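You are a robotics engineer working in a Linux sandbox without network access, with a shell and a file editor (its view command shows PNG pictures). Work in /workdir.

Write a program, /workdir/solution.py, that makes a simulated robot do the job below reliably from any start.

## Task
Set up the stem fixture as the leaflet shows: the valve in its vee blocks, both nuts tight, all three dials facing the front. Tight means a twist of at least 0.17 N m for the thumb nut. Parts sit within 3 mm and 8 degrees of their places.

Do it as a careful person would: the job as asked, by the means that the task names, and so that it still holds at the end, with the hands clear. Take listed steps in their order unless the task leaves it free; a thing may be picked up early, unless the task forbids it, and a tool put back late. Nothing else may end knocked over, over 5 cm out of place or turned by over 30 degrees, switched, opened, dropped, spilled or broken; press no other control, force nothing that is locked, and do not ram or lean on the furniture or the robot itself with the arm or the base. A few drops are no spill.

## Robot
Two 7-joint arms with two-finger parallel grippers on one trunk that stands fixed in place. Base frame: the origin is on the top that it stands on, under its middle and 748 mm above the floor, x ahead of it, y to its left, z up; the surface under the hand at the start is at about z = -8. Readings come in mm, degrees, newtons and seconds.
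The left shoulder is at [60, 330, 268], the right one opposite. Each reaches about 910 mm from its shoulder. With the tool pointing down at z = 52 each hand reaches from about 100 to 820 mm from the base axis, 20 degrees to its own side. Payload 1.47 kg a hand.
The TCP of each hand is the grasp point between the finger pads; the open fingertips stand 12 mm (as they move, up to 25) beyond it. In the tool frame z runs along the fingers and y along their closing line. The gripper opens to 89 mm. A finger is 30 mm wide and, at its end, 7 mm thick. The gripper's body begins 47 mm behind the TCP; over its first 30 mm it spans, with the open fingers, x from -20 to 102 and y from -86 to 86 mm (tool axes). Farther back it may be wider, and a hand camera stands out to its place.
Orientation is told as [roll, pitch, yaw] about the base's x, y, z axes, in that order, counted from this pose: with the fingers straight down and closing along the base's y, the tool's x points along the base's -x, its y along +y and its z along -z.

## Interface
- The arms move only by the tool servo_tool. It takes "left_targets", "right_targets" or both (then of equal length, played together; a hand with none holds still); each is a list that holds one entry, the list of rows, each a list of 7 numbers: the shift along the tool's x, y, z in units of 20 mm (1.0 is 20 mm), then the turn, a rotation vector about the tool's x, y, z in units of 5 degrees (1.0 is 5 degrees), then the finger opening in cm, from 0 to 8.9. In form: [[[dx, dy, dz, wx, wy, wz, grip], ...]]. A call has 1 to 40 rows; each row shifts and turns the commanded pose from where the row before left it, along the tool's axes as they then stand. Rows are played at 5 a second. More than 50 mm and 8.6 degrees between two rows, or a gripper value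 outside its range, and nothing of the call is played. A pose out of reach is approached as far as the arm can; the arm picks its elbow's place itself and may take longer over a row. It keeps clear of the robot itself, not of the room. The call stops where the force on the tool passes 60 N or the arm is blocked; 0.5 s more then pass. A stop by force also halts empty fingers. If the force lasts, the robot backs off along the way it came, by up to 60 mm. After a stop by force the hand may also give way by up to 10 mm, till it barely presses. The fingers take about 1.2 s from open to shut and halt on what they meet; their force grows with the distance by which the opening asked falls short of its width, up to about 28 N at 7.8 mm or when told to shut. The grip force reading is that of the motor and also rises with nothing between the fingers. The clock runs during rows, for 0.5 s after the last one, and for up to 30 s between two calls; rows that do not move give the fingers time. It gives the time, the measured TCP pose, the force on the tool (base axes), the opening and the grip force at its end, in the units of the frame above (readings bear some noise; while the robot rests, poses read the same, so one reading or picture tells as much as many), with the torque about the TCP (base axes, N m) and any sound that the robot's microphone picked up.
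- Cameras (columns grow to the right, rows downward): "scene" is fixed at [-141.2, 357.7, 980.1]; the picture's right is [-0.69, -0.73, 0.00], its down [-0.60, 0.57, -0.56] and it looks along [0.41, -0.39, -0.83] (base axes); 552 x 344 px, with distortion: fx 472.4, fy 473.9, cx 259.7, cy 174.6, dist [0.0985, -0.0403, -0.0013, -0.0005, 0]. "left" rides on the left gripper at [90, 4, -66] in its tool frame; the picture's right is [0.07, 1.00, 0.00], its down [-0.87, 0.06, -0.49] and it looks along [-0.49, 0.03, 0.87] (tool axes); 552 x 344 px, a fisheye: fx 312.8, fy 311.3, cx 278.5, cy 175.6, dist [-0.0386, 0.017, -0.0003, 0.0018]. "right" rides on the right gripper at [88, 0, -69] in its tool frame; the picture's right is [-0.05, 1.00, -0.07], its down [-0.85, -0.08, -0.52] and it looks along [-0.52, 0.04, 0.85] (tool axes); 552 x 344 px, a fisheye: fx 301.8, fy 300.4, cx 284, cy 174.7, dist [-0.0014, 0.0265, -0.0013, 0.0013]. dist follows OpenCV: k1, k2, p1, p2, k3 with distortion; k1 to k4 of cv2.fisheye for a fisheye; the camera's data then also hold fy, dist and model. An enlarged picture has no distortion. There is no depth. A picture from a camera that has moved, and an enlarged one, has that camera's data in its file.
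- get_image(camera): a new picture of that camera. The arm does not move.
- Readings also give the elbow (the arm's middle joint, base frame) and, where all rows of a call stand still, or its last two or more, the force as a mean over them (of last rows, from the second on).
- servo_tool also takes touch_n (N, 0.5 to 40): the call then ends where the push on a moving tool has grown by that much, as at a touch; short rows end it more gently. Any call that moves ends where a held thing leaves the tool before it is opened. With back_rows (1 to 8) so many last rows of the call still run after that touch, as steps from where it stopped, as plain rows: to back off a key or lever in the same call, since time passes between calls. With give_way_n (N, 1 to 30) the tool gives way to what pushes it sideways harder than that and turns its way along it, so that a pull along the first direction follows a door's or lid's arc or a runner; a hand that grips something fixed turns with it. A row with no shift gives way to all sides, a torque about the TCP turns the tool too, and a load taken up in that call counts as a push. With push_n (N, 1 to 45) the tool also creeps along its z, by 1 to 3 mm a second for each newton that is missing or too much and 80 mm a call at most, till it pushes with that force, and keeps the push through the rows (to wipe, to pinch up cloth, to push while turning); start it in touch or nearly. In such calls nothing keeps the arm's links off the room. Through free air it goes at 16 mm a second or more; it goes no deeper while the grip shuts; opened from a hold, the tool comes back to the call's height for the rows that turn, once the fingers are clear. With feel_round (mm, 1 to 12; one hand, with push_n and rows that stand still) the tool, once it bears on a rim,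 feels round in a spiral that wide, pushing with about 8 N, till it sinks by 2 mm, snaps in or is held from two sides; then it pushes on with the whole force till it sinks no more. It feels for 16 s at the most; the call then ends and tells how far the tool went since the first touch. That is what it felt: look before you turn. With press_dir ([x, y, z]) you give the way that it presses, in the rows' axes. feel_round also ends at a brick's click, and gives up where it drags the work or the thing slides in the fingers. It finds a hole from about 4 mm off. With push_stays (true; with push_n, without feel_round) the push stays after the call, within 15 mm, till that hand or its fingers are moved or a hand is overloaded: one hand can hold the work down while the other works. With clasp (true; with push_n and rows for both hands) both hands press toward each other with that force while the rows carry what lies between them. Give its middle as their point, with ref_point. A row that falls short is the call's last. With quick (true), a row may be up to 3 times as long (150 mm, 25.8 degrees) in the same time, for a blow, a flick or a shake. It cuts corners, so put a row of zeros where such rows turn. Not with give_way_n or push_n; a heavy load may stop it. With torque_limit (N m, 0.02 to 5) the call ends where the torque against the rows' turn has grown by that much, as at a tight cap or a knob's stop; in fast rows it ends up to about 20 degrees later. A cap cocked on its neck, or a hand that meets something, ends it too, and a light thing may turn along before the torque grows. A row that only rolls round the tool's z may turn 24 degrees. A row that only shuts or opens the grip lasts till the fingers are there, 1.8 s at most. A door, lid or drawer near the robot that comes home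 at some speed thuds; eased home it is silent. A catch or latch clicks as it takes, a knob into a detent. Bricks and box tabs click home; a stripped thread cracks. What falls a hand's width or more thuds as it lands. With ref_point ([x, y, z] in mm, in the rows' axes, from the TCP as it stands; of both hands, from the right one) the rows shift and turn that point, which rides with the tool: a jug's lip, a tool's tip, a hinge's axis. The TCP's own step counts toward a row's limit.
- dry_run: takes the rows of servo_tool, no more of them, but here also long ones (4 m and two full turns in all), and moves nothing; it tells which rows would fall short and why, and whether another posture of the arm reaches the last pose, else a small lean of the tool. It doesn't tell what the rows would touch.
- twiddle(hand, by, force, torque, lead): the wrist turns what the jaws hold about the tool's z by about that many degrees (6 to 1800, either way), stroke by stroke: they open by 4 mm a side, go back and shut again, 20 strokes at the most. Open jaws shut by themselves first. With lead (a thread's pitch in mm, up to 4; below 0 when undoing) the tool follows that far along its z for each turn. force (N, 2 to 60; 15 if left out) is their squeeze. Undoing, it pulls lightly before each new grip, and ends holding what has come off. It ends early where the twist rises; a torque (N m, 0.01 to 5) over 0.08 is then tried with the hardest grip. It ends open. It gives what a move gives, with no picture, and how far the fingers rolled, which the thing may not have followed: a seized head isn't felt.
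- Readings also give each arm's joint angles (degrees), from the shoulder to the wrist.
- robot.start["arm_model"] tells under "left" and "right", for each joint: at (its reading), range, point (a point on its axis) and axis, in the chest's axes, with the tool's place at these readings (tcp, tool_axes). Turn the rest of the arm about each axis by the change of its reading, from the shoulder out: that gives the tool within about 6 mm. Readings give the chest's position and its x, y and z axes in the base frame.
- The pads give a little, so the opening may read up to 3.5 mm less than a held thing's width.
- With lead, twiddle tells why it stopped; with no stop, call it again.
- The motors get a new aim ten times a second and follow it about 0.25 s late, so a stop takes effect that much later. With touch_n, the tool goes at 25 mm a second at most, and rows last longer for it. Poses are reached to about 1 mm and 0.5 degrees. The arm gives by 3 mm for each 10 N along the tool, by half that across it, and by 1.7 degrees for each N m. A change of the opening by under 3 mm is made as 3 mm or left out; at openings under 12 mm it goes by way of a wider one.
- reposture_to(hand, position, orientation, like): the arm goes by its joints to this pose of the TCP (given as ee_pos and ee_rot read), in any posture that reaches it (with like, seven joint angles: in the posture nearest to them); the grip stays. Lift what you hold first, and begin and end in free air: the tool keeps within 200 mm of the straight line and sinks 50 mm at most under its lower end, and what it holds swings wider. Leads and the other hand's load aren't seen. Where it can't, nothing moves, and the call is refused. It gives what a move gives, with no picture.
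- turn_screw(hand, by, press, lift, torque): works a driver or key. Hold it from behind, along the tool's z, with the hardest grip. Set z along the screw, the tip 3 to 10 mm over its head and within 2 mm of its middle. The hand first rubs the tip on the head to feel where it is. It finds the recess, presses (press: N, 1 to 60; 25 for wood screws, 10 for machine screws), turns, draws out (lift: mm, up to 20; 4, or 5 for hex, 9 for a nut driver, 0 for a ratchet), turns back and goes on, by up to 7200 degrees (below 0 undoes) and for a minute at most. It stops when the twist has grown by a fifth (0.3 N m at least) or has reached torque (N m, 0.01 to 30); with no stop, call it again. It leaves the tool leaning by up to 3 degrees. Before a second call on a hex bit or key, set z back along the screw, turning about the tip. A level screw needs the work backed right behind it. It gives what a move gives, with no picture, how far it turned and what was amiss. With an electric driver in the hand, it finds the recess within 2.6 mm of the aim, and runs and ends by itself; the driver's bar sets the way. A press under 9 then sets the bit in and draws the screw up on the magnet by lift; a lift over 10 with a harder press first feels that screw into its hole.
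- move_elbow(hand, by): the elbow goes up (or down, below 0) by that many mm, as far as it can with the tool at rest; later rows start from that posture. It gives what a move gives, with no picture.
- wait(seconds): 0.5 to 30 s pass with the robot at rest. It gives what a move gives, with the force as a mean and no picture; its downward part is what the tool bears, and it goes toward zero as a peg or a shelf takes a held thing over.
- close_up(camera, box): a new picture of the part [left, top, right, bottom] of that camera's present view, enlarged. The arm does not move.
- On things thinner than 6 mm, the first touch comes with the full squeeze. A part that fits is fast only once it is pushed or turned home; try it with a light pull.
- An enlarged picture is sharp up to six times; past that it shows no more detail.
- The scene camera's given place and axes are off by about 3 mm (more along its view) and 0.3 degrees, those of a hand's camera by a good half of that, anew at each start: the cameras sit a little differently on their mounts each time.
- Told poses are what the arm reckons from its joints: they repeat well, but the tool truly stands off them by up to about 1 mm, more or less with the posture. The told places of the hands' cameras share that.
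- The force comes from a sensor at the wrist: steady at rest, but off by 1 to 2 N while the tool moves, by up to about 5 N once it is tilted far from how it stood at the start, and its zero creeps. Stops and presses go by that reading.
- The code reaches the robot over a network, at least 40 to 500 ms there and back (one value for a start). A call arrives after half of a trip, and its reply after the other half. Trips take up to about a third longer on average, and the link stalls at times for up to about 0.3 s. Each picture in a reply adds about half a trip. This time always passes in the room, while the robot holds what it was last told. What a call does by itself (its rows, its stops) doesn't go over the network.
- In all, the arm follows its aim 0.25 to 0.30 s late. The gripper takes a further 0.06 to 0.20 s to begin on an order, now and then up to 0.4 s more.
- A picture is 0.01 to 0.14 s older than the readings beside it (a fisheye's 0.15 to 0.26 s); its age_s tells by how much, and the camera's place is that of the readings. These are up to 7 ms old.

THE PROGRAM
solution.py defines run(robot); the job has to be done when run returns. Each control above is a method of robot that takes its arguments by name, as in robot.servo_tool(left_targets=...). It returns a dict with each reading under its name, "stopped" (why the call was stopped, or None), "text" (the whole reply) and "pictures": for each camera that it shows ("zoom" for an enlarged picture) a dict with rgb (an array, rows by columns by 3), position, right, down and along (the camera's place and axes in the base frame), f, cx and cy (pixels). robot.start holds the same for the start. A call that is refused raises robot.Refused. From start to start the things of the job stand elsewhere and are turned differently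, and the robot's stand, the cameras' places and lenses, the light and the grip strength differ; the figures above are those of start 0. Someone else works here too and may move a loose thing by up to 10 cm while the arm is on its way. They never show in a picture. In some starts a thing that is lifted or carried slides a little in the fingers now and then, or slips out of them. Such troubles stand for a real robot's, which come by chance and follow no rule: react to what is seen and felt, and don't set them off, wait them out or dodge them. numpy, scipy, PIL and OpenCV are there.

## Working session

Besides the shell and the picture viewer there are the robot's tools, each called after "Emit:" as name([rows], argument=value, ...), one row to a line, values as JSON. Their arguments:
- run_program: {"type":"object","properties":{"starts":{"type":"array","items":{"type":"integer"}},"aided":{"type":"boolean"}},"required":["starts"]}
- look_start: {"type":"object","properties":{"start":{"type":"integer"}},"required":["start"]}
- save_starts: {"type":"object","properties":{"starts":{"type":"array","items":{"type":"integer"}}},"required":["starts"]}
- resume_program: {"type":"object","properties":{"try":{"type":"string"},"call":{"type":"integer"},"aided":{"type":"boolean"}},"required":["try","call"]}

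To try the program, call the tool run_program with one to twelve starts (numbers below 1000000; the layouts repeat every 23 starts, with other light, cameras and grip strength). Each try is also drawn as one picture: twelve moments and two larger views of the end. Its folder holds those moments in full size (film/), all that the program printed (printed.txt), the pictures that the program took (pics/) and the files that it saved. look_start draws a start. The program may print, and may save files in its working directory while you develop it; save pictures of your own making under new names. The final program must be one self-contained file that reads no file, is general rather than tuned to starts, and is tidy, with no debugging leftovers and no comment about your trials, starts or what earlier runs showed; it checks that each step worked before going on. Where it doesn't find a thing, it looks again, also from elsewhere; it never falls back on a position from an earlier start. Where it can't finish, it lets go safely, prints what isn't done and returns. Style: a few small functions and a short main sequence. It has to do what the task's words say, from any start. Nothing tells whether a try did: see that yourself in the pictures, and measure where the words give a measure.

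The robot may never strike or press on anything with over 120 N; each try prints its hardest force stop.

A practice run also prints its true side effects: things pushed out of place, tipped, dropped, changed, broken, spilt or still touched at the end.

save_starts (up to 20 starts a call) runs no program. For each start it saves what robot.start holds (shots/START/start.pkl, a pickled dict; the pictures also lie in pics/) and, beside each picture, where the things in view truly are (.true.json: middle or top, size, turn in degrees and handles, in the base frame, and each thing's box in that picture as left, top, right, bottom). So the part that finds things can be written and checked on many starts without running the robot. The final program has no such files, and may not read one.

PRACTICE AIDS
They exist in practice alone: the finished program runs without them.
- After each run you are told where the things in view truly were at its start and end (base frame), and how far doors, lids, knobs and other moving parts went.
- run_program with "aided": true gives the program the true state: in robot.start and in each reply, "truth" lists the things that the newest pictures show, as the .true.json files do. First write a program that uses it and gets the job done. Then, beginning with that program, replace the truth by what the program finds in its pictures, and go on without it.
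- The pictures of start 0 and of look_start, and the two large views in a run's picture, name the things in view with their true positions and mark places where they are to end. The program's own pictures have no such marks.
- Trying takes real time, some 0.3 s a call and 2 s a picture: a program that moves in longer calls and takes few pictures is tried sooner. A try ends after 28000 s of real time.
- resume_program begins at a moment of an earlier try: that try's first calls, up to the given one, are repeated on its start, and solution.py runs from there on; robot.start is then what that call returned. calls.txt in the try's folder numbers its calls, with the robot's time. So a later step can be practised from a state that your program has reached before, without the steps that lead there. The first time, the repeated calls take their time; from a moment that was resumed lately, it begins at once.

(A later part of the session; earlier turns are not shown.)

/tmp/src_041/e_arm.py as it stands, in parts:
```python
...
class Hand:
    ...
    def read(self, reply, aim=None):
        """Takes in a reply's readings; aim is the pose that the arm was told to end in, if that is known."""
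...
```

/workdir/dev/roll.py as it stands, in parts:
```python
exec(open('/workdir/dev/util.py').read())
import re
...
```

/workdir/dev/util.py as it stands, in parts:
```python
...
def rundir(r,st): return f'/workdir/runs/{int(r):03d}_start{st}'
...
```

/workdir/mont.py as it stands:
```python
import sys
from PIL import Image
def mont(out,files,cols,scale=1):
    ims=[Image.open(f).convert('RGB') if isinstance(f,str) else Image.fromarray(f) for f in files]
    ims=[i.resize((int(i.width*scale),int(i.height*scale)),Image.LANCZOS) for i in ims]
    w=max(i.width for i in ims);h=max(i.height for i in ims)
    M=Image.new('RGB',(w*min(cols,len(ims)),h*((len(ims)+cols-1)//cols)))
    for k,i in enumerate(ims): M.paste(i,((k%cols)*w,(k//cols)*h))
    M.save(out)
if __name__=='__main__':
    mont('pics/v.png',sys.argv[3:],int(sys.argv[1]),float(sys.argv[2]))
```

Emit:
run_program(starts=[1000,1001,1002,1003,1004,1005,1006,1007,1008,1009,1010,1011])

```text
start 1000: the program ran to its end; ended at 1853 s after 974 calls; force stops 0; side effects: none; picture: runs/042_start1000/film.png
truly, at the start (base frame, mm): vee block middle [485.0, -132.0, 13.0], turned -24.0 degrees; end stop middle [243.0, -145.0, 16.0], turned 146.0 degrees; spacer pillar middle [476.0, 58.0, 22.0], turned -149.0 degrees; vee block middle [350.0, -47.0, 13.0], turned 5.0 degrees; end stop middle [357.0, -103.0, 16.0], turned -13.0 degrees; spacer pillar middle [570.0, 30.0, 22.0], turned 145.0 degrees; gauge bridge middle [289.0, 150.0, 3.0], turned -17.0 degrees; setting valve middle [885.0, -76.0, 24.0], turned -17.0 degrees; gauge bush middle [711.0, 40.0, 6.0], turned -160.0 degrees; dial gauge middle [649.0, -144.0, 6.0], turned 38.0 degrees; gauge bush middle [870.0,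 -208.0, 6.0], turned -74.0 degrees; dial gauge middle [903.0, 162.0, 6.0], turned 130.0 degrees; gauge bush middle [696.0, -148.0, 6.0], turned -3.0 degrees; dial gauge middle [649.0, 94.0, 6.0], turned -141.0 degrees; thumb nut middle [293.0, 41.0, 4.0], turned -145.0 degrees; thumb nut middle [219.0, -47.0, 4.0], turned 7.0 degrees
truly, at the end (base frame, mm): vee block middle [536.0, -33.0, 31.0], turned -4.0 degrees; end stop middle [646.0, -41.0, 34.0], turned 11.0 degrees; spacer pillar middle [476.0, -30.0, 40.0], turned -123.0 degrees; vee block middle [621.0, -39.0, 31.0], turned -4.0 degrees; end stop middle [500.0, -31.0, 34.0], turned -52.0 degrees; spacer pillar middle [682.0, -43.0, 40.0], turned 111.0 degrees; gauge bridge middle [578.0, -36.0, 70.0], turned -4.0 degrees; setting valve middle [574.0, -36.0, 43.0], turned -131.0 degrees; gauge bush middle [536.0, -34.0, 75.0], turned -147.0 degrees; dial gauge middle [536.0, -34.0, 89.0], turned -3.0 degrees; gauge bush middle [621.0, -39.0, 75.0], turned -52.0 degrees; dial gauge middle [621.0, -39.0, 89.0], turned -4.0 degrees; gauge bush middle [579.0, -37.0, 75.0], turned 23.0 degrees; dial gauge middle [579.0, -37.0, 89.0], turned -4.0 degrees; thumb nut middle [475.0, -30.0, 83.0], turned -165.0 degrees; thumb nut middle [682.0, -44.0, 83.0], turned -76.0 degrees

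start 1001: the program ran to its end; ended at 1681 s after 824 calls; force stops 0; side effects: none; picture: runs/042_start1001/film.png
truly, at the start (base frame, mm): vee block middle [208.0, -44.0, 9.0], turned -102.0 degrees; end stop middle [218.0, 53.0, 12.0], turned 5.0 degrees; spacer pillar middle [641.0, -56.0, 18.0], turned 154.0 degrees; vee block middle [357.0, 0.0, 9.0], turned -77.0 degrees; end stop middle [480.0, -271.0, 12.0], turned -139.0 degrees; spacer pillar middle [347.0, -86.0, 18.0], turned -7.0 degrees; gauge bridge middle [446.0, 99.0, -1.0], turned -79.0 degrees; setting valve middle [125.0, -553.0, 21.0], turned -106.0 degrees; gauge bush middle [387.0, -481.0, 3.0], turned 148.0 degrees; dial gauge middle [357.0, -201.0, 26.0], turned 132.0 degrees; gauge bush middle [383.0, -297.0, 3.0], turned 101.0 degrees; dial gauge middle [190.0, -439.0, 4.0], turned -180.0 degrees; gauge bush middle [345.0, -730.0, 3.0], turned -134.0 degrees; dial gauge middle [215.0, -503.0, 10.0], turned 15.0 degrees; thumb nut middle [317.0, 157.0, 1.0], turned -121.0 degrees; thumb nut middle [374.0, 80.0, 1.0], turned -84.0 degrees
truly, at the end (base frame, mm): vee block middle [315.0, -181.0, 28.0], turned -95.0 degrees; end stop middle [318.0, -145.0, 31.0], turned 30.0 degrees; spacer pillar middle [302.0, -327.0, 37.0], turned -30.0 degrees; vee block middle [307.0, -267.0, 28.0], turned -95.0 degrees; end stop middle [305.0, -291.0, 31.0], turned -9.0 degrees; spacer pillar middle [321.0, -120.0, 37.0], turned -41.0 degrees; gauge bridge middle [311.0, -223.0, 68.0], turned -95.0 degrees; setting valve middle [312.0, -219.0, 40.0], turned -27.0 degrees; gauge bush middle [316.0, -180.0, 72.0], turned -112.0 degrees; dial gauge middle [311.0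, -223.0, 87.0], turned -95.0 degrees; gauge bush middle [312.0, -223.0, 72.0], turned 127.0 degrees; dial gauge middle [315.0, -180.0, 87.0], turned -95.0 degrees; gauge bush middle [308.0, -266.0, 72.0], turned -2.0 degrees; dial gauge middle [307.0, -266.0, 87.0], turned -95.0 degrees; thumb nut middle [302.0, -328.0, 80.0], turned 163.0 degrees; thumb nut middle [320.0, -120.0, 80.0], turned -114.0 degrees

start 1002: the program ran to its end; ended at 1767 s after 774 calls; force stops 0; side effects: none; picture: runs/042_start1002/film.png
truly, at the start (base frame, mm): vee block middle [229.0, 361.0, 9.0], turned -83.0 degrees; end stop middle [440.0, 205.0, 12.0], turned -1.0 degrees; spacer pillar middle [592.0, 421.0, 19.0], turned -82.0 degrees; vee block middle [404.0, 368.0, 9.0], turned -129.0 degrees; end stop middle [538.0, 465.0, 12.0], turned -129.0 degrees; spacer pillar middle [473.0, 283.0, 19.0], turned -36.0 degrees; gauge bridge middle [102.0, 507.0, -1.0], turned 92.0 degrees; setting valve middle [283.0, -95.0, 21.0], turned -152.0 degrees; gauge bush middle [468.0, 169.0, 3.0], turned 43.0 degrees; dial gauge middle [198.0, -107.0, 4.0], turned 70.0 degrees; gauge bush middle [187.0, 188.0, 3.0], turned 58.0 degrees; dial gauge middle [448.0, 83.0, 2.0], turned -28.0 degrees; gauge bush middle [418.0, -84.0, 10.0], turned 40.0 degrees; dial gauge middle [311.0, -217.0, 10.0], turned 105.0 degrees; thumb nut middle [427.0, 483.0, 0.0], turned -105.0 degrees; thumb nut middle [319.0, 552.0, 0.0], turned -120.0 degrees
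truly, at the end (base frame, mm): vee block middle [310.0, 161.0, 28.0], turned 86.0 degrees; end stop middle [320.0, 284.0, 31.0], turned 100.0 degrees; spacer pillar middle [305.0, 99.0, 37.0], turned 125.0 degrees; vee block middle [316.0, 248.0, 28.0], turned 86.0 degrees; end stop middle [308.0, 136.0, 31.0], turned 122.0 degrees; spacer pillar middle [322.0, 310.0, 37.0], turned -115.0 degrees; gauge bridge middle [313.0, 204.0, 68.0], turned -94.0 degrees; setting valve middle [314.0, 210.0, 41.0], turned -171.0 degrees; gauge bush middle [314.0, 205.0, 73.0], turned 39.0 degrees; dial gauge middle [316.0, 247.0, 88.0], turned -94.0 degrees; gauge bush middle [310.0, 161.0, 73.0], turned 37.0 degrees; dial gauge middle [313.0, 205.0, 88.0], turned -94.0 degrees; gauge bush middle [317.0, 247.0, 73.0], turned 18.0 degrees; dial gauge middle [310.0, 161.0, 88.0], turned -94.0 degrees; thumb nut middle [305.0, 99.0, 81.0], turned 167.0 degrees; thumb nut middle [322.0, 310.0, 81.0], turned 173.0 degrees

start 1003: the program ran to its end; ended at 1780 s after 756 calls; force stops 0; side effects: none; picture: runs/042_start1003/film.png
truly, at the start (base frame, mm): vee block middle [308.0, 537.0, 13.0], turned -77.0 degrees; end stop middle [383.0, 244.0, 15.0], turned -75.0 degrees; spacer pillar middle [266.0, 393.0, 22.0], turned -95.0 degrees; vee block middle [374.0, 447.0, 13.0], turned -47.0 degrees; end stop middle [150.0, 485.0, 15.0], turned -63.0 degrees; spacer pillar middle [160.0, 293.0, 22.0], turned 129.0 degrees; gauge bridge middle [474.0, 695.0, 2.0], turned 89.0 degrees; setting valve middle [190.0, -94.0, 24.0], turned -112.0 degrees; gauge bush middle [454.0, 169.0, 6.0], turned 29.0 degrees; dial gauge middle [322.0, 46.0,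 8.0], turned 66.0 degrees; gauge bush middle [406.0, 58.0, 6.0], turned 85.0 degrees; dial gauge middle [220.0, 134.0, 5.0], turned -26.0 degrees; gauge bush middle [484.0, 108.0, 6.0], turned 153.0 degrees; dial gauge middle [529.0, -101.0, 5.0], turned 100.0 degrees; thumb nut middle [262.0, 490.0, 4.0], turned -71.0 degrees; thumb nut middle [354.0, 573.0, 4.0], turned -43.0 degrees
truly, at the end (base frame, mm): vee block middle [312.0, 200.0, 31.0], turned 93.0 degrees; end stop middle [306.0, 323.0, 34.0], turned -163.0 degrees; spacer pillar middle [305.0, 350.0, 41.0], turned 113.0 degrees; vee block middle [307.0, 287.0, 31.0], turned -87.0 degrees; end stop middle [313.0, 175.0, 34.0], turned 150.0 degrees; spacer pillar middle [315.0, 138.0, 41.0], turned 99.0 degrees; gauge bridge middle [309.0, 244.0, 71.0], turned -87.0 degrees; setting valve middle [309.0, 248.0, 44.0], turned 3.0 degrees; gauge bush middle [310.0, 243.0, 76.0], turned 23.0 degrees; dial gauge middle [311.0, 200.0, 91.0], turned -87.0 degrees; gauge bush middle [307.0, 286.0, 76.0], turned 51.0 degrees; dial gauge middle [307.0, 286.0, 91.0], turned -87.0 degrees; gauge bush middle [312.0, 200.0, 76.0], turned 108.0 degrees; dial gauge middle [309.0, 243.0, 91.0], turned -87.0 degrees; thumb nut middle [304.0, 349.0, 84.0], turned 96.0 degrees; thumb nut middle [315.0, 138.0, 84.0], turned 78.0 degrees

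start 1004: the program ran to its end; ended at 1765 s after 711 calls; force stops 0; side effects: none; picture: runs/042_start1004/film.png
truly, at the start (base frame, mm): vee block middle [240.0, 297.0, 6.0], turned -73.0 degrees; end stop middle [429.0, 212.0, 9.0], turned 13.0 degrees; spacer pillar middle [357.0, 176.0, 15.0], turned 70.0 degrees; vee block middle [304.0, 327.0, 6.0], turned -100.0 degrees; end stop middle [433.0, 325.0, 9.0], turned -149.0 degrees; spacer pillar middle [464.0, 35.0, 15.0], turned -150.0 degrees; gauge bridge middle [417.0, 402.0, -4.0], turned 176.0 degrees; setting valve middle [268.0, -168.0, 17.0], turned -170.0 degrees; gauge bush middle [477.0, -297.0, -1.0], turned 111.0 degrees; dial gauge middle [181.0, 217.0, -1.0], turned -157.0 degrees; gauge bush middle [223.0, 233.0, -1.0], turned 12.0 degrees; dial gauge middle [288.0, -30.0, -1.0], turned -123.0 degrees; gauge bush middle [366.0, -290.0, -1.0], turned -98.0 degrees; dial gauge middle [461.0, 121.0, -1.0], turned -64.0 degrees; thumb nut middle [166.0, 488.0, -3.0], turned -112.0 degrees; thumb nut middle [301.0, 466.0, -3.0], turned 106.0 degrees
truly, at the end (base frame, mm): vee block middle [288.0, 98.0, 25.0], turned -92.0 degrees; end stop middle [287.0, 73.0, 27.0], turned -65.0 degrees; spacer pillar middle [286.0, 36.0, 33.0], turned 37.0 degrees; vee block middle [291.0, 184.0, 25.0], turned 88.0 degrees; end stop middle [292.0, 219.0, 27.0], turned 122.0 degrees; spacer pillar middle [293.0, 244.0, 33.0], turned 162.0 degrees; gauge bridge middle [289.0, 140.0, 64.0], turned 88.0 degrees; setting valve middle [290.0, 146.0, 36.0], turned 178.0 degrees; gauge bush middle [291.0, 183.0, 68.0], turned -177.0 degrees; dial gauge middle [287.0, 97.0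, 83.0], turned -92.0 degrees; gauge bush middle [288.0, 97.0, 68.0], turned 102.0 degrees; dial gauge middle [291.0, 183.0, 83.0], turned -92.0 degrees; gauge bush middle [289.0, 140.0, 68.0], turned -50.0 degrees; dial gauge middle [289.0, 141.0, 83.0], turned -92.0 degrees; thumb nut middle [286.0, 37.0, 76.0], turned -75.0 degrees; thumb nut middle [292.0, 245.0, 76.0], turned -156.0 degrees

start 1005: the program ran to its end; ended at 1706 s after 736 calls; force stops 0; side effects: none; picture: runs/042_start1005/film.png
truly, at the start (base frame, mm): vee block middle [272.0, 375.0, 12.0], turned -59.0 degrees; end stop middle [372.0, 288.0, 15.0], turned -29.0 degrees; spacer pillar middle [325.0, 371.0, 22.0], turned 48.0 degrees; vee block middle [286.0, 670.0, 12.0], turned 143.0 degrees; end stop middle [370.0, 220.0, 15.0], turned 179.0 degrees; spacer pillar middle [464.0, 307.0, 22.0], turned -51.0 degrees; gauge bridge middle [394.0, 443.0, 1.0], turned -94.0 degrees; setting valve middle [247.0, -82.0, 24.0], turned -91.0 degrees; gauge bush middle [536.0, -139.0, 5.0], turned -118.0 degrees; dial gauge middle [431.0, 59.0, 5.0], turned -6.0 degrees; gauge bush middle [598.0, -89.0, 5.0], turned -121.0 degrees; dial gauge middle [481.0, 116.0, 5.0], turned -4.0 degrees; gauge bush middle [350.0, -236.0, 5.0], turned -28.0 degrees; dial gauge middle [168.0, 77.0, 5.0], turned -30.0 degrees; thumb nut middle [170.0, 582.0, 3.0], turned -114.0 degrees; thumb nut middle [275.0, 548.0, 3.0], turned -123.0 degrees
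truly, at the end (base frame, mm): vee block middle [302.0, 163.0, 32.0], turned 89.0 degrees; end stop middle [304.0, 293.0, 35.0], turned -122.0 degrees; spacer pillar middle [305.0, 321.0, 42.0], turned 75.0 degrees; vee block middle [303.0, 255.0, 32.0], turned -91.0 degrees; end stop middle [301.0, 137.0, 35.0], turned 103.0 degrees; spacer pillar middle [301.0, 97.0, 42.0], turned -64.0 degrees; gauge bridge middle [302.0, 209.0, 74.0], turned 89.0 degrees; setting valve middle [303.0, 215.0, 45.0], turned -118.0 degrees; gauge bush middle [303.0, 255.0, 79.0], turned -71.0 degrees; dial gauge middle [302.0, 209.0, 95.0], turned -91.0 degrees; gauge bush middle [301.0, 164.0, 79.0], turned -85.0 degrees; dial gauge middle [303.0, 255.0, 95.0], turned -90.0 degrees; gauge bush middle [302.0, 209.0, 79.0], turned 6.0 degrees; dial gauge middle [301.0, 164.0, 95.0], turned -91.0 degrees; thumb nut middle [304.0, 321.0, 88.0], turned -133.0 degrees; thumb nut middle [300.0, 98.0, 88.0], turned -176.0 degrees

start 1006: the program ran to its end; ended at 12059 s after 5962 calls; force stops 0; side effects: none; picture: runs/042_start1006/film.png
truly, at the start (base frame, mm): vee block middle [238.0, 187.0, 11.0], turned -43.0 degrees; end stop middle [155.0, 435.0, 14.0], turned -36.0 degrees; spacer pillar middle [166.0, 125.0, 20.0], turned 48.0 degrees; vee block middle [330.0, 213.0, 11.0], turned -92.0 degrees; end stop middle [195.0, -64.0, 14.0], turned -85.0 degrees; spacer pillar middle [153.0, 45.0, 20.0], turned -1.0 degrees; gauge bridge middle [437.0, 273.0, 0.0], turned -82.0 degrees; setting valve middle [330.0, -214.0, 23.0], turned -112.0 degrees; gauge bush middle [370.0, -200.0, 12.0], turned 97.0 degrees; dial gauge middle [173.0, -155.0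, 4.0], turned -45.0 degrees; gauge bush middle [480.0, -52.0, 4.0], turned 45.0 degrees; dial gauge middle [366.0, -333.0, 5.0], turned -49.0 degrees; gauge bush middle [443.0, -396.0, 4.0], turned -16.0 degrees; dial gauge middle [214.0, -83.0, 4.0], turned 141.0 degrees; thumb nut middle [269.0, 437.0, 2.0], turned -78.0 degrees; thumb nut middle [411.0, 459.0, 2.0], turned -59.0 degrees
truly, at the end (base frame, mm): vee block middle [317.0, 5.0, 30.0], turned -85.0 degrees; end stop middle [308.0, 128.0, 32.0], turned -163.0 degrees; spacer pillar middle [322.0, -57.0, 39.0], turned 54.0 degrees; vee block middle [311.0, 91.0, 30.0], turned 95.0 degrees; end stop middle [319.0, -20.0, 32.0], turned 21.0 degrees; spacer pillar middle [306.0, 154.0, 39.0], turned 64.0 degrees; gauge bridge middle [437.0, 273.0, 0.0], turned -82.0 degrees; setting valve middle [314.0, 53.0, 42.0], turned -97.0 degrees; gauge bush middle [370.0, -200.0, 12.0], turned 97.0 degrees; dial gauge middle [173.0, -155.0, 4.0], turned -45.0 degrees; gauge bush middle [480.0, -52.0, 4.0], turned 45.0 degrees; dial gauge middle [366.0, -333.0, 5.0], turned -49.0 degrees; gauge bush middle [443.0, -396.0, 4.0], turned -16.0 degrees; dial gauge middle [214.0, -83.0, 4.0], turned 141.0 degrees; thumb nut middle [269.0, 437.0, 2.0], turned -78.0 degrees; thumb nut middle [411.0, 459.0, 2.0], turned -59.0 degrees
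Not done: pillar, bridge, nut, nut, bush, bush, bush, dial, dial, dial (no pillar is to be found).

start 1007: the program ran to its end; ended at 1444 s after 716 calls; force stops 0; side effects: none; picture: runs/042_start1007/film.png
truly, at the start (base frame, mm): vee block middle [140.0, -36.0, 11.0], turned 168.0 degrees; end stop middle [247.0, -159.0, 14.0], turned -85.0 degrees; spacer pillar middle [474.0, -105.0, 20.0], turned -141.0 degrees; vee block middle [263.0, -2.0, 11.0], turned -115.0 degrees; end stop middle [330.0, 278.0, 14.0], turned -47.0 degrees; spacer pillar middle [162.0, -87.0, 20.0], turned 92.0 degrees; gauge bridge middle [449.0, 44.0, 1.0], turned 90.0 degrees; setting valve middle [264.0, -475.0, 23.0], turned -113.0 degrees; gauge bush middle [345.0, -544.0, 12.0], turned 42.0 degrees; dial gauge middle [399.0, -292.0, 4.0], turned -161.0 degrees; gauge bush middle [291.0, -518.0, 12.0], turned 27.0 degrees; dial gauge middle [206.0, -421.0, 4.0], turned -50.0 degrees; gauge bush middle [390.0, -635.0, 5.0], turned -132.0 degrees; dial gauge middle [337.0, -375.0, 8.0], turned -171.0 degrees; thumb nut middle [318.0, 135.0, 2.0], turned -112.0 degrees; thumb nut middle [221.0, 243.0, 2.0], turned -82.0 degrees
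truly, at the end (base frame, mm): vee block middle [308.0, -121.0, 30.0], turned 89.0 degrees; end stop middle [307.0, -232.0, 33.0], turned 4.0 degrees; spacer pillar middle [306.0, -268.0, 39.0], turned 66.0 degrees; vee block middle [307.0, -207.0, 30.0], turned -91.0 degrees; end stop middle [309.0, -85.0, 33.0], turned -123.0 degrees; spacer pillar middle [310.0, -60.0, 39.0], turned 150.0 degrees; gauge bridge middle [308.0, -164.0, 69.0], turned 89.0 degrees; setting valve middle [308.0, -158.0, 42.0], turned -93.0 degrees; gauge bush middle [309.0, -164.0, 74.0], turned 102.0 degrees; dial gauge middle [309.0, -121.0, 88.0], turned -91.0 degrees; gauge bush middle [307.0, -207.0, 74.0], turned 122.0 degrees; dial gauge middle [308.0, -165.0, 88.0], turned -91.0 degrees; gauge bush middle [309.0, -122.0, 74.0], turned -7.0 degrees; dial gauge middle [307.0, -207.0, 88.0], turned -91.0 degrees; thumb nut middle [310.0, -60.0, 82.0], turned 92.0 degrees; thumb nut middle [307.0, -268.0, 82.0], turned -160.0 degrees

start 1008: the program ran to its end; ended at 2479 s after 1032 calls; force stops 0; side effects: none; picture: runs/042_start1008/film.png
truly, at the start (base frame, mm): vee block middle [269.0, 354.0, 15.0], turned -98.0 degrees; end stop middle [410.0, 457.0, 18.0], turned -147.0 degrees; spacer pillar middle [254.0, 265.0, 25.0], turned 51.0 degrees; vee block middle [474.0, 306.0, 15.0], turned -104.0 degrees; end stop middle [407.0, 382.0, 18.0], turned 90.0 degrees; spacer pillar middle [690.0, 506.0, 25.0], turned 35.0 degrees; gauge bridge middle [449.0, 131.0, 5.0], turned -148.0 degrees; setting valve middle [83.0, -68.0, 28.0], turned -158.0 degrees; gauge bush middle [320.0, -76.0, 8.0], turned -128.0 degrees; dial gauge middle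 [279.0, -43.0, 8.0], turned -93.0 degrees; gauge bush middle [362.0, 10.0, 8.0], turned -52.0 degrees; dial gauge middle [66.0, 48.0, 8.0], turned 41.0 degrees; gauge bush middle [309.0, -254.0, 8.0], turned 174.0 degrees; dial gauge middle [70.0, 153.0, 8.0], turned -138.0 degrees; thumb nut middle [548.0, 316.0, 6.0], turned -162.0 degrees; thumb nut middle [643.0, 396.0, 6.0], turned -168.0 degrees
truly, at the end (base frame, mm): vee block middle [271.0, 118.0, 35.0], turned 50.0 degrees; end stop middle [255.0, 98.0, 38.0], turned 65.0 degrees; spacer pillar middle [230.0, 69.0, 44.0], turned -49.0 degrees; vee block middle [330.0, 187.0, 35.0], turned -130.0 degrees; end stop middle [354.0, 216.0, 38.0], turned 110.0 degrees; spacer pillar middle [372.0, 237.0, 44.0], turned 67.0 degrees; gauge bridge middle [300.0, 151.0, 77.0], turned -130.0 degrees; setting valve middle [305.0, 158.0, 48.0], turned -40.0 degrees; gauge bush middle [329.0, 186.0, 82.0], turned -77.0 degrees; dial gauge middle [329.0, 187.0, 97.0], turned -130.0 degrees; gauge bush middle [300.0, 152.0, 82.0], turned -39.0 degrees; dial gauge middle [271.0, 118.0, 97.0], turned -130.0 degrees; gauge bush middle [271.0, 117.0, 82.0], turned -117.0 degrees; dial gauge middle [300.0, 153.0, 97.0], turned -130.0 degrees; thumb nut middle [372.0, 236.0, 90.0], turned 114.0 degrees; thumb nut middle [230.0, 68.0, 90.0], turned 50.0 degrees

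start 1009: the program ran to its end; ended at 1726 s after 749 calls; force stops 0; side effects: none; picture: runs/042_start1009/film.png
truly, at the start (base frame, mm): vee block middle [283.0, 373.0, 6.0], turned -95.0 degrees; end stop middle [164.0, 316.0, 9.0], turned 108.0 degrees; spacer pillar middle [366.0, 353.0, 16.0], turned -31.0 degrees; vee block middle [473.0, 360.0, 6.0], turned -85.0 degrees; end stop middle [275.0, 410.0, 9.0], turned 119.0 degrees; spacer pillar middle [119.0, 450.0, 16.0], turned -45.0 degrees; gauge bridge middle [517.0, 553.0, -4.0], turned 91.0 degrees; setting valve middle [183.0, -116.0, 18.0], turned -124.0 degrees; gauge bush middle [396.0, 186.0, 0.0], turned -153.0 degrees; dial gauge middle [488.0, -223.0, 4.0], turned 130.0 degrees; gauge bush middle [542.0, 197.0, 0.0], turned 91.0 degrees; dial gauge middle [238.0, 86.0, -1.0], turned 103.0 degrees; gauge bush middle [402.0, 137.0, 0.0], turned 90.0 degrees; dial gauge middle [291.0, 9.0, -1.0], turned -164.0 degrees; thumb nut middle [451.0, 481.0, -3.0], turned -57.0 degrees; thumb nut middle [411.0, 538.0, -3.0], turned -89.0 degrees
truly, at the end (base frame, mm): vee block middle [331.0, 161.0, 26.0], turned 88.0 degrees; end stop middle [330.0, 135.0, 28.0], turned -17.0 degrees; spacer pillar middle [336.0, 312.0, 35.0], turned -34.0 degrees; vee block middle [334.0, 249.0, 26.0], turned -92.0 degrees; end stop middle [335.0, 286.0, 28.0], turned 29.0 degrees; spacer pillar middle [330.0, 98.0, 35.0], turned 165.0 degrees; gauge bridge middle [332.0, 205.0, 66.0], turned -92.0 degrees; setting valve middle [333.0, 209.0, 38.0], turned -2.0 degrees; gauge bush middle [331.0, 161.0, 71.0], turned 174.0 degrees; dial gauge middle [332.0, 205.0, 86.0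], turned -92.0 degrees; gauge bush middle [334.0, 249.0, 71.0], turned 180.0 degrees; dial gauge middle [334.0, 249.0, 86.0], turned -92.0 degrees; gauge bush middle [333.0, 205.0, 71.0], turned 58.0 degrees; dial gauge middle [331.0, 162.0, 86.0], turned -91.0 degrees; thumb nut middle [330.0, 98.0, 79.0], turned 25.0 degrees; thumb nut middle [335.0, 312.0, 79.0], turned 24.0 degrees

start 1010: the program ran to its end; ended at 1618 s after 693 calls; force stops 0; side effects: none; picture: runs/042_start1010/film.png
truly, at the start (base frame, mm): vee block middle [266.0, 134.0, 11.0], turned -141.0 degrees; end stop middle [409.0, 69.0, 14.0], turned 42.0 degrees; spacer pillar middle [364.0, 182.0, 21.0], turned 101.0 degrees; vee block middle [452.0, -31.0, 11.0], turned -148.0 degrees; end stop middle [190.0, -80.0, 14.0], turned -53.0 degrees; spacer pillar middle [316.0, 64.0, 21.0], turned 169.0 degrees; gauge bridge middle [615.0, 149.0, 1.0], turned 127.0 degrees; setting valve middle [250.0, -444.0, 23.0], turned -113.0 degrees; gauge bush middle [421.0, -155.0, 5.0], turned -140.0 degrees; dial gauge middle [220.0, -65.0, 4.0], turned 139.0 degrees; gauge bush middle [224.0, -170.0, 5.0], turned -44.0 degrees; dial gauge middle [310.0, -409.0, 13.0], turned 139.0 degrees; gauge bush middle [308.0, -249.0, 5.0], turned -7.0 degrees; dial gauge middle [412.0, -649.0, 4.0], turned -75.0 degrees; thumb nut middle [413.0, 210.0, 2.0], turned -60.0 degrees; thumb nut middle [410.0, 311.0, 2.0], turned 68.0 degrees
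truly, at the end (base frame, mm): vee block middle [327.0, -60.0, 31.0], turned 87.0 degrees; end stop middle [329.0, -22.0, 33.0], turned 70.0 degrees; spacer pillar middle [320.0, -211.0, 40.0], turned 95.0 degrees; vee block middle [323.0, -148.0, 31.0], turned -93.0 degrees; end stop middle [321.0, -173.0, 33.0], turned 15.0 degrees; spacer pillar middle [330.0, 4.0, 40.0], turned 166.0 degrees; gauge bridge middle [325.0, -103.0, 71.0], turned 87.0 degrees; setting valve middle [325.0, -99.0, 43.0], turned -3.0 degrees; gauge bush middle [325.0, -103.0, 76.0], turned -135.0 degrees; dial gauge middle [322.0, -147.0, 91.0], turned -93.0 degrees; gauge bush middle [327.0, -59.0, 76.0], turned -110.0 degrees; dial gauge middle [327.0, -59.0, 91.0], turned -93.0 degrees; gauge bush middle [323.0, -147.0, 76.0], turned 57.0 degrees; dial gauge middle [324.0, -104.0, 91.0], turned -93.0 degrees; thumb nut middle [320.0, -211.0, 84.0], turned 37.0 degrees; thumb nut middle [330.0, 4.0, 84.0], turned 168.0 degrees

start 1011: the program ran to its end; ended at 1647 s after 765 calls; force stops 0; side effects: none; picture: runs/042_start1011/film.png
truly, at the start (base frame, mm): vee block middle [367.0, 111.0, 9.0], turned 90.0 degrees; end stop middle [392.0, -67.0, 12.0], turned -92.0 degrees; spacer pillar middle [65.0, -41.0, 18.0], turned -18.0 degrees; vee block middle [263.0, 16.0, 9.0], turned -129.0 degrees; end stop middle [198.0, 200.0, 12.0], turned 72.0 degrees; spacer pillar middle [395.0, -227.0, 18.0], turned 48.0 degrees; gauge bridge middle [424.0, 88.0, -1.0], turned -84.0 degrees; setting valve middle [312.0, -441.0, 21.0], turned -106.0 degrees; gauge bush middle [347.0, -464.0, 10.0], turned 151.0 degrees; dial gauge middle [454.0, -267.0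, 2.0], turned -113.0 degrees; gauge bush middle [440.0, -596.0, 3.0], turned 103.0 degrees; dial gauge middle [432.0, -580.0, 2.0], turned -106.0 degrees; gauge bush middle [344.0, -409.0, 10.0], turned 94.0 degrees; dial gauge middle [197.0, -438.0, 2.0], turned 129.0 degrees; thumb nut middle [160.0, 234.0, 0.0], turned -62.0 degrees; thumb nut middle [327.0, 267.0, 0.0], turned 69.0 degrees
truly, at the end (base frame, mm): vee block middle [319.0, -215.0, 28.0], turned 92.0 degrees; end stop middle [314.0, -93.0, 31.0], turned -29.0 degrees; spacer pillar middle [322.0, -276.0, 37.0], turned 55.0 degrees; vee block middle [315.0, -128.0, 28.0], turned -88.0 degrees; end stop middle [320.0, -240.0, 31.0], turned 28.0 degrees; spacer pillar middle [312.0, -67.0, 37.0], turned 80.0 degrees; gauge bridge middle [317.0, -171.0, 67.0], turned -88.0 degrees; setting valve middle [317.0, -166.0, 40.0], turned 2.0 degrees; gauge bush middle [316.0, -128.0, 72.0], turned 168.0 degrees; dial gauge middle [319.0, -214.0, 87.0], turned -87.0 degrees; gauge bush middle [320.0, -214.0, 72.0], turned 102.0 degrees; dial gauge middle [318.0, -171.0, 87.0], turned -87.0 degrees; gauge bush middle [318.0, -171.0, 72.0], turned 141.0 degrees; dial gauge middle [315.0, -128.0, 87.0], turned -87.0 degrees; thumb nut middle [322.0, -276.0, 80.0], turned -59.0 degrees; thumb nut middle [312.0, -67.0, 80.0], turned -62.0 degrees
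```

```bash
cd /workdir; cp solution.py /tmp/solution_042.py; d=runs/042_start1006; ls $d/pics | head -8; ls $d/pics | wc -l; sed -n 1,6p $d/calls.txt | cut -c1-200; sed -n 255,345p $d/calls.txt | cut -c1-110 | tr '\n' ';' | sed -E 's/ +/ /g' | cut -c1-3500; cat src/g_survey.py | sed -n '/^def find_again/,/^def settle/p'
```

```text
000_left.json
000_left.png
000_right.json
000_right.png
000_scene.json
000_scene.png
017_zoom.json
017_zoom.png
3532
1 0.3 s dry_run
2 2.2 s servo_tool
3 4.1 s servo_tool
4 6.1 s servo_tool
5 7.3 s move_elbow
6 9.1 s move_elbow
255 480.2 s wait;256 480.5 s close_up;257 485.5 s dry_run;258 487.8 s servo_tool;259 489.1 s wait;260 489.4 s close_up;261 489.9 s dry_run;262 493.4 s servo_tool;263 494.8 s wait;264 495.1 s close_up;265 497.2 s dry_run;266 500.1 s servo_tool;267 501.4 s wait;268 501.6 s close_up;269 502.3 s dry_run;270 505.1 s servo_tool;271 506.4 s wait;272 506.8 s close_up;273 518.6 s servo_tool;274 519.0 s dry_run;275 519.4 s dry_run;276 519.8 s dry_run;277 526.4 s servo_tool;278 529.1 s servo_tool;279 533.3 s servo_tool;280 540.4 s servo_tool;281 541.8 s servo_tool;282 542.2 s dry_run;283 548.9 s servo_tool;284 550.2 s wait;285 550.5 s close_up;286 551.2 s close_up;287 553.8 s close_up;288 556.8 s close_up;289 559.7 s dry_run;290 562.2 s servo_tool;291 563.5 s wait;292 563.9 s close_up;293 566.3 s dry_run;294 570.3 s servo_tool;295 571.7 s wait;296 572.1 s close_up;297 572.8 s close_up;298 575.2 s close_up;299 577.8 s dry_run;300 586.2 s servo_tool;301 587.9 s move_elbow;302 588.2 s dry_run;303 592.5 s servo_tool;304 593.8 s wait;305 594.2 s close_up;306 599.5 s dry_run;307 601.5 s servo_tool;308 602.9 s wait;309 603.1 s close_up;310 603.8 s dry_run;311 606.2 s servo_tool;312 607.5 s wait;313 607.9 s close_up;314 609.5 s dry_run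;315 611.7 s servo_tool;316 613.1 s wait;317 613.4 s close_up;318 614.3 s dry_run;319 616.8 s servo_tool;320 618.1 s wait;321 618.5 s close_up;322 619.2 s close_up;323 622.1 s close_up;324 625.3 s close_up;325 627.8 s close_up;326 630.5 s close_up;327 633.0 s close_up;328 635.5 s close_up;329 638.2 s dry_run;330 640.7 s servo_tool;331 642.0 s wait;332 642.4 s close_up;333 644.7 s dry_run;334 646.3 s servo_tool;335 647.6 s wait;336 648.0 s close_up;337 650.8 s dry_run;338 652.6 s servo_tool;339 653.9 s wait;340 654.2 s close_up;341 656.6 s dry_run;342 658.2 s servo_tool;343 659.6 s wait;344 659.9 s close_up;345 662.5 s dry_run;
def find_again(bench, name):
    """Looks for what has just been lost, and from new places for a part of that name if none is at hand.

    A missing part may have been taken for another, so finds in excess of the kit are then given up.
    """
    while bench.lost:
        part = bench.lost.pop()
        search(bench, [part.name], level_at(bench, part.middle))
    if not bench.loose(name):
        extras = bench.extras()
        for part in extras:
            bench.forget(part, false=True)
        near = (extras + [bench.plate])[0].middle + bench.random.uniform(-120, 120, 3)
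        search(bench, [name], level_at(bench, near))
```

```bash
cd /workdir && d=runs/042_start1006; sed -n 225,256p $d/calls.txt | tr '\n' ';'; echo; ls $d/pics/*_zoom.png | sed 's/.*\///; s/_zoom.png//' | sort -n | head -75 | tr '\n' ' '; echo; grep close_up $d/calls.txt | head -75 | cut -d' ' -f1 | tr '\n' ' '; cat src/g_survey.py | sed -n '/^def note_small/,/^def find_again/p'
```

```text
225 424.7 s servo_tool;226 425.1 s dry_run;227 430.7 s servo_tool;228 432.0 s wait;229 432.3 s close_up;230 432.9 s dry_run;231 436.0 s servo_tool;232 437.3 s wait;233 437.6 s close_up;234 439.6 s dry_run;235 442.6 s servo_tool;236 443.9 s wait;237 444.2 s close_up;238 444.8 s dry_run;239 447.4 s servo_tool;240 448.7 s wait;241 449.0 s close_up;242 455.4 s dry_run;243 458.2 s servo_tool;244 459.6 s wait;245 459.9 s close_up;246 460.6 s close_up;247 463.3 s close_up;248 466.2 s close_up;249 469.5 s dry_run;250 472.3 s servo_tool;251 473.6 s wait;252 474.0 s close_up;253 476.6 s dry_run;254 478.8 s servo_tool;255 480.2 s wait;256 480.5 s close_up;
017 019 027 032 040 045 050 055 064 069 074 079 084 089 090 091 092 093 094 095 096 098 099 100 101 106 107 108 110 111 120 121 122 123 128 132 139 140 141 146 175 185 192 200 204 208 210 217 227 236 244 253 261 268 272 276 280 285 286 287 288 292 297 301 305 309 314 328 329 330 331 336 340 341 342 
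14 16 22 26 32 36 40 44 51 55 59 63 67 71 72 73 74 75 76 77 78 79 80 81 82 86 87 88 89 90 97 98 99 100 104 108 114 115 116 120 144 153 160 167 171 175 176 183 192 200 207 216 223 229 233 237 241 245 246 247 248 252 256 260 264 268 272 285 286 287 288 292 296 297 298 def note_small(bench, view, point, least):
    """Adds the small part that a view shows at a point, if it matches well enough; gives the match.

    Among like matches, a usual way to lie is preferred.
    """
    found, view = [(0, 0, None, None)], view.without(bench.things, 1)
    for handy, name in product((True, False), SMALL):
        if best_of(found)[0] < SURE or (handy and name != 'dial'):
            score, pose = find_small(name, shape_of(name, bench.scale), level_at(bench, point), view, handy)
            if score:
                score = score * credit(name, pose) - bench.doubt(name, pose)
                found.append((score - .07 * (not handy), score, pose, name))
    _, score, pose, name = best_of(found)
    if score > least:
        shape, sight = shape_of(name, bench.scale), pose[:3, 3] - view.eye
        gap = apply(pose, shape.corners)[:, 2].min() - level_at(bench, pose[:3, 3])[2]
        bench.things.append(Thing(name, shape, shift(*-gap * sight / sight[2]) @ pose))
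    return score


def inspect(bench, point, tried):
    """Looks at the bench about a point, enlarges all that is not known, and goes up to what stays doubtful."""
    hand = bench.aim(point, 430)
    view, doubtful = bench.picture(hand, point, 240), []
    note_long(bench, hand, view)
    for _ in range(16):
        spots = [spot for spot in busy_spots(view.without(bench.things, 3), bench.floor)
                 if in_work_area(bench, spot, 100) and all(norm(spot - old) > 14 for old in tried)]
        if not spots:
            break
        tried.append(spots[0])
        if DOUBTFUL < note_small(bench, bench.picture(hand, spots[0], 72), spots[0], GOOD) <= GOOD:
            doubtful.append(spots[0])
    for spot in doubtful:
        with suppress(Mishap):
            note_small(bench, bench.look(spot, 72, 250), spot, LIKELY)
    return view


def in_work_area(bench, points, margin):
    return (abs(apply(inv(bench.plate.pose), points)[..., :2]) < [520 + margin, 260 + margin]).all(-1) & (points[..., 0] > 0)


def search(bench, names, near):
    """Looks over the bench, beginning near a point, till all things of these names are known."""
    for margin in (0, 100):
        spots = box(range(20, 1000, 40), range(-900, 901, 40), [bench.floor])
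        spots = spots[in_work_area(bench, spots, margin)]
        for thing in bench.named('robot', 'leaflet', 'wall'):
            spots = spots[thing.shape.outside(apply(inv(thing.pose), spots + 20 * Z)) > 0]
        point, tried = near, []
        while len(spots) and any(map(bench.lacks, names)):
            with suppress(Mishap):
                view = inspect(bench, point, tried)
                spots = spots[~(view.shows(spots) & in_open(view, spots))]
            spots = spots[norm(spots - point, axis=1) > 70]
            if len(spots):
                worth = (norm(spots - spots[:, None], axis=2) < 190) @ np.exp(-norm(spots - point, axis=1) / 500)
                point = spots[worth.argmax()]


def find_again(bench, name):
```

```bash
cd /workdir && cat > /tmp/a.py <<'E'
exec(open('/workdir/dev/util.py').read())
d=rundir(42,1006)
fs=sorted(glob.glob(d+'/pics/*_zoom.png'),key=lambda s:int(os.path.basename(s).split('_')[0]))
calls=[int(l.split()[0]) for l in open(d+'/calls.txt') if 'close_up' in l]
print(len(fs),len(calls))
ims=[]
for c,f in zip(calls,fs):
    if 200<=c<=290:
        im=cv2.resize(cv2.imread(f)[...,::-1],(270,270),interpolation=cv2.INTER_AREA); cv2.putText(im,str(c),(3,16),0,.6,(255,255,0),1); ims.append(im)
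mont('/workdir/pics/v.png',ims,6,1)
E
python3 /tmp/a.py; awk '{print $1,$4}' runs/042_start1006/calls.txt | sed -n 120,900p | awk '{c=substr($2,1,1); if($1%50==0) printf " %d:",$1; printf "%s",c}'
```

```text
1763 1763
cdsssswsdsdsssswssdddsmwcsssss 150:dswcssssswcsdddswcdswcdswccsdddswcsssssdswcssssssw 200:csdddswcsssssdswcssssswcdsdswcdswcdswcdswcdswccccd 250:swcdswcdswcdswcdswcdswcsdddsssssdswccccdswcdswcccd 300:smdswcdswcdswcdswcdswccccccccdswcdswcdswcdswcdswcd 350:swcdswcdswcdswcdswcdswcdswcsdddswcdswcdswccccdswcd 400:swcdswcdswcdsrdswcsdddsssssdswcccdswcdswcdswcdswcd 450:swcdswcccdswcdswcdswcdswcdswcdswcccdswcdswcdswcdsw 500:cdswcdswcccdswcdswcdswcccccdsmsdddsmwcsssssdswcsss 550:ssswcdswcdswcsdddswcsssssdswcsssssssswcdswcdswcsdd 600:dswcsssssdswcsssssssswcdswcdswcsdddswcsssssdswcsss 650:ssswcdswcdswcdswcdswcsdddswcsssssdswcsssssswcdswcs 700:dddswcsssssdswcssssswcdswcdssdddsmwcsssssdswcsssss 750:swcsssssswcdswcdswcdswcdsmdswcsdddswcsssssdswcssss 800:sswcsssssswcsssssssdsssssdswccccdswcdsdswcdswcdsds 850:wcccdswcdswcdswcdswcdsdswcdswcdsdswccdswcccccdswcd 900:s
```

View /workdir/pics/v.png

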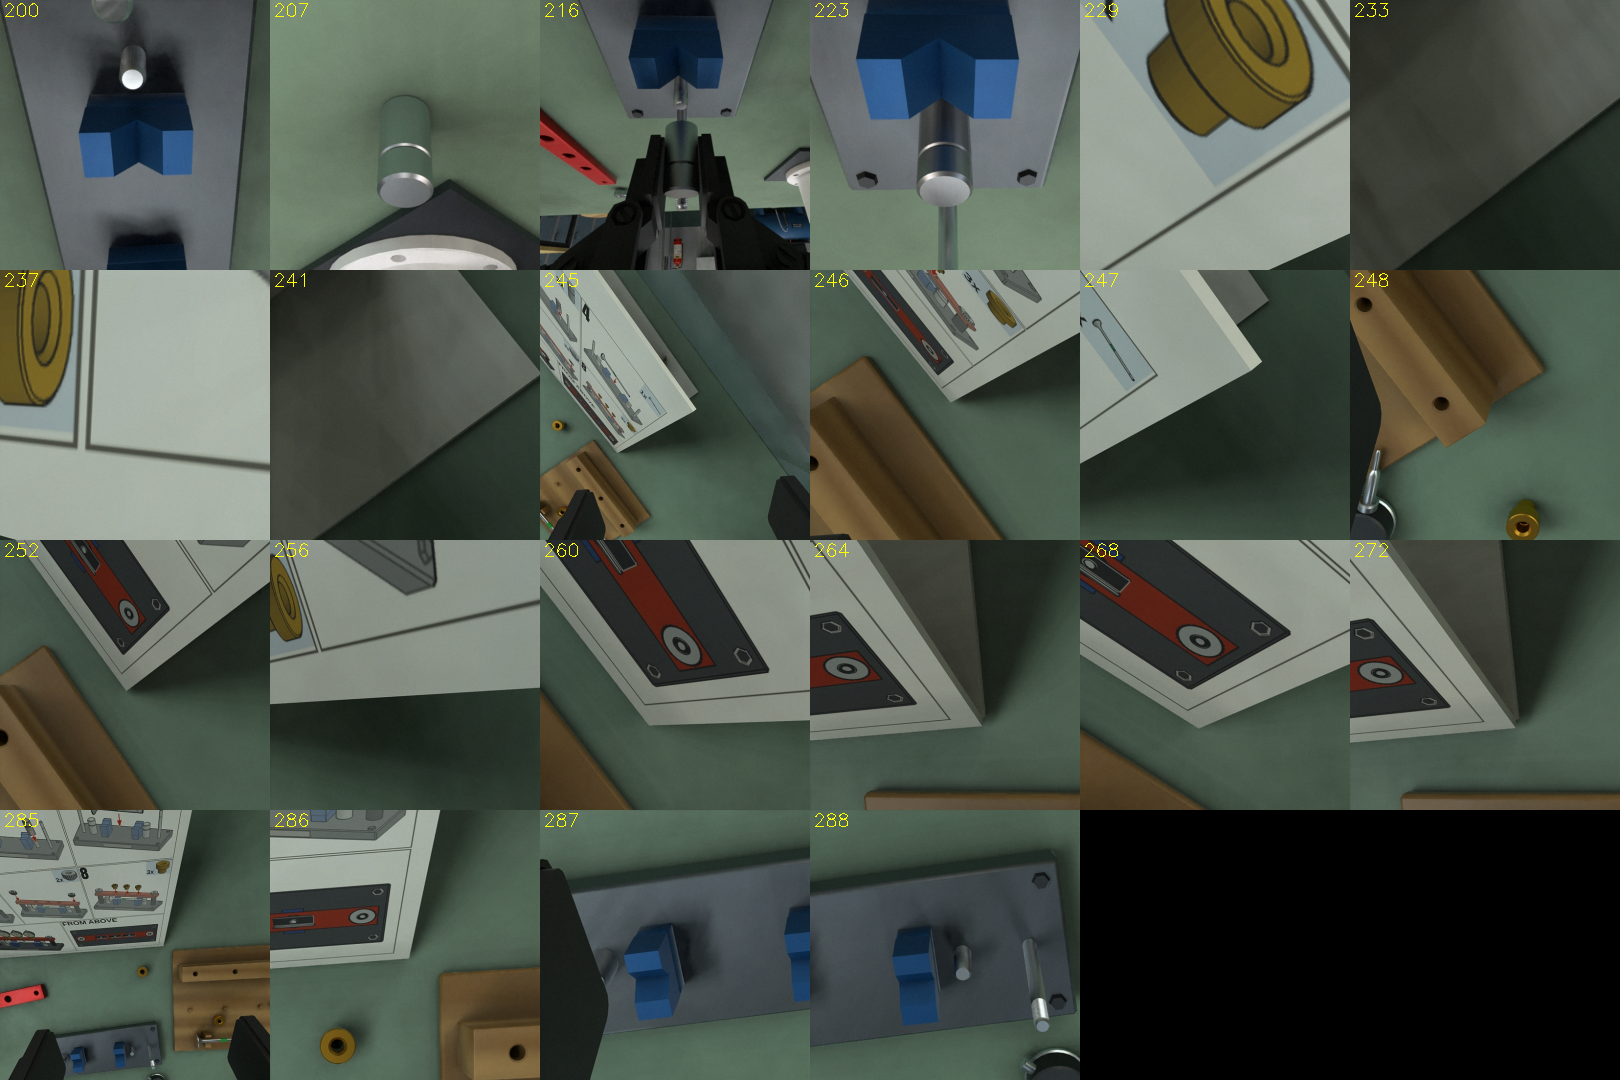

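```bash
cd /workdir && awk '{print $1,$4}' runs/042_start1006/calls.txt | sed -n 900,2000p | awk '{c=substr($2,1,1); if($1%50==0) printf " %d:",$1; printf "%s",c}' | sed 's/dswc/L/g'; sed -i 's/200<=c<=290/505<=c<=745/' /tmp/a.py; sed -i 's/(270,270)/(230,230)/; s/ims,6,1/ims,8,1/' /tmp/a.py; python3 /tmp/a.py
```

```text
 900:swcdsLdsmwcdsmLcLcLdsLLccLdsd 950:dsswcdssmwcdsdsmwccdsddsswcdssmLccLdsmwccdsw 1000:cccccccLdsLccLccLdsLLdsLLc 1050:cLdsLcccLLcccccLdsLccLcdsL 1100:LLccdsdsmwcdssmwccdsswcdssmdsswcdssmwcdsmwcd 1150:swccLcLccccLdsLcLccLdsLdsmwcd 1200:sLLccLcLcdsLLdsmwccLccccccdsw 1250:cdsLccLdsLdsmwcLcLcdsmwcccdsmLcd 1300:sswcdssmdsswcdssmwcLLcLLLdsmwccccds 1350:rLLdsmLdsLLcdsmwcLLcLcL 1400:dsmwcdsLccLcccLdsLLdsLccLccds 1450:mwcdsmwccdsswcdssmLcccLLLdsswcdssmwcds 1500:wccccLLcLLdsLccdsLLLcLd 1550:smwccccdsrLLLcccLdsmwcLcdsLdsmwc 1600:LcLLcdsLdsLccLcdsLLLcds 1650:LccLLcdsLcLdsswcdssmwcdsLcdsswcd 1700:ssmwcccLdsLLdsmwcccLLLcLLc 1750:cdsmwcdsmwcdsmLcdsLLcLLcdsLccdsw 1800:ccdsmwccLdsLcLLLLcLcdsLcds 1850:smwccdsswcdssmdsswcdssmwcLcLdsmwccdsrdsmL 1900:LLccLLccLLdsLLLcdsmwcds 1950:mLcLccdsLdsLccdsmwcdsLLcccccL 2000:d1763 1763
```

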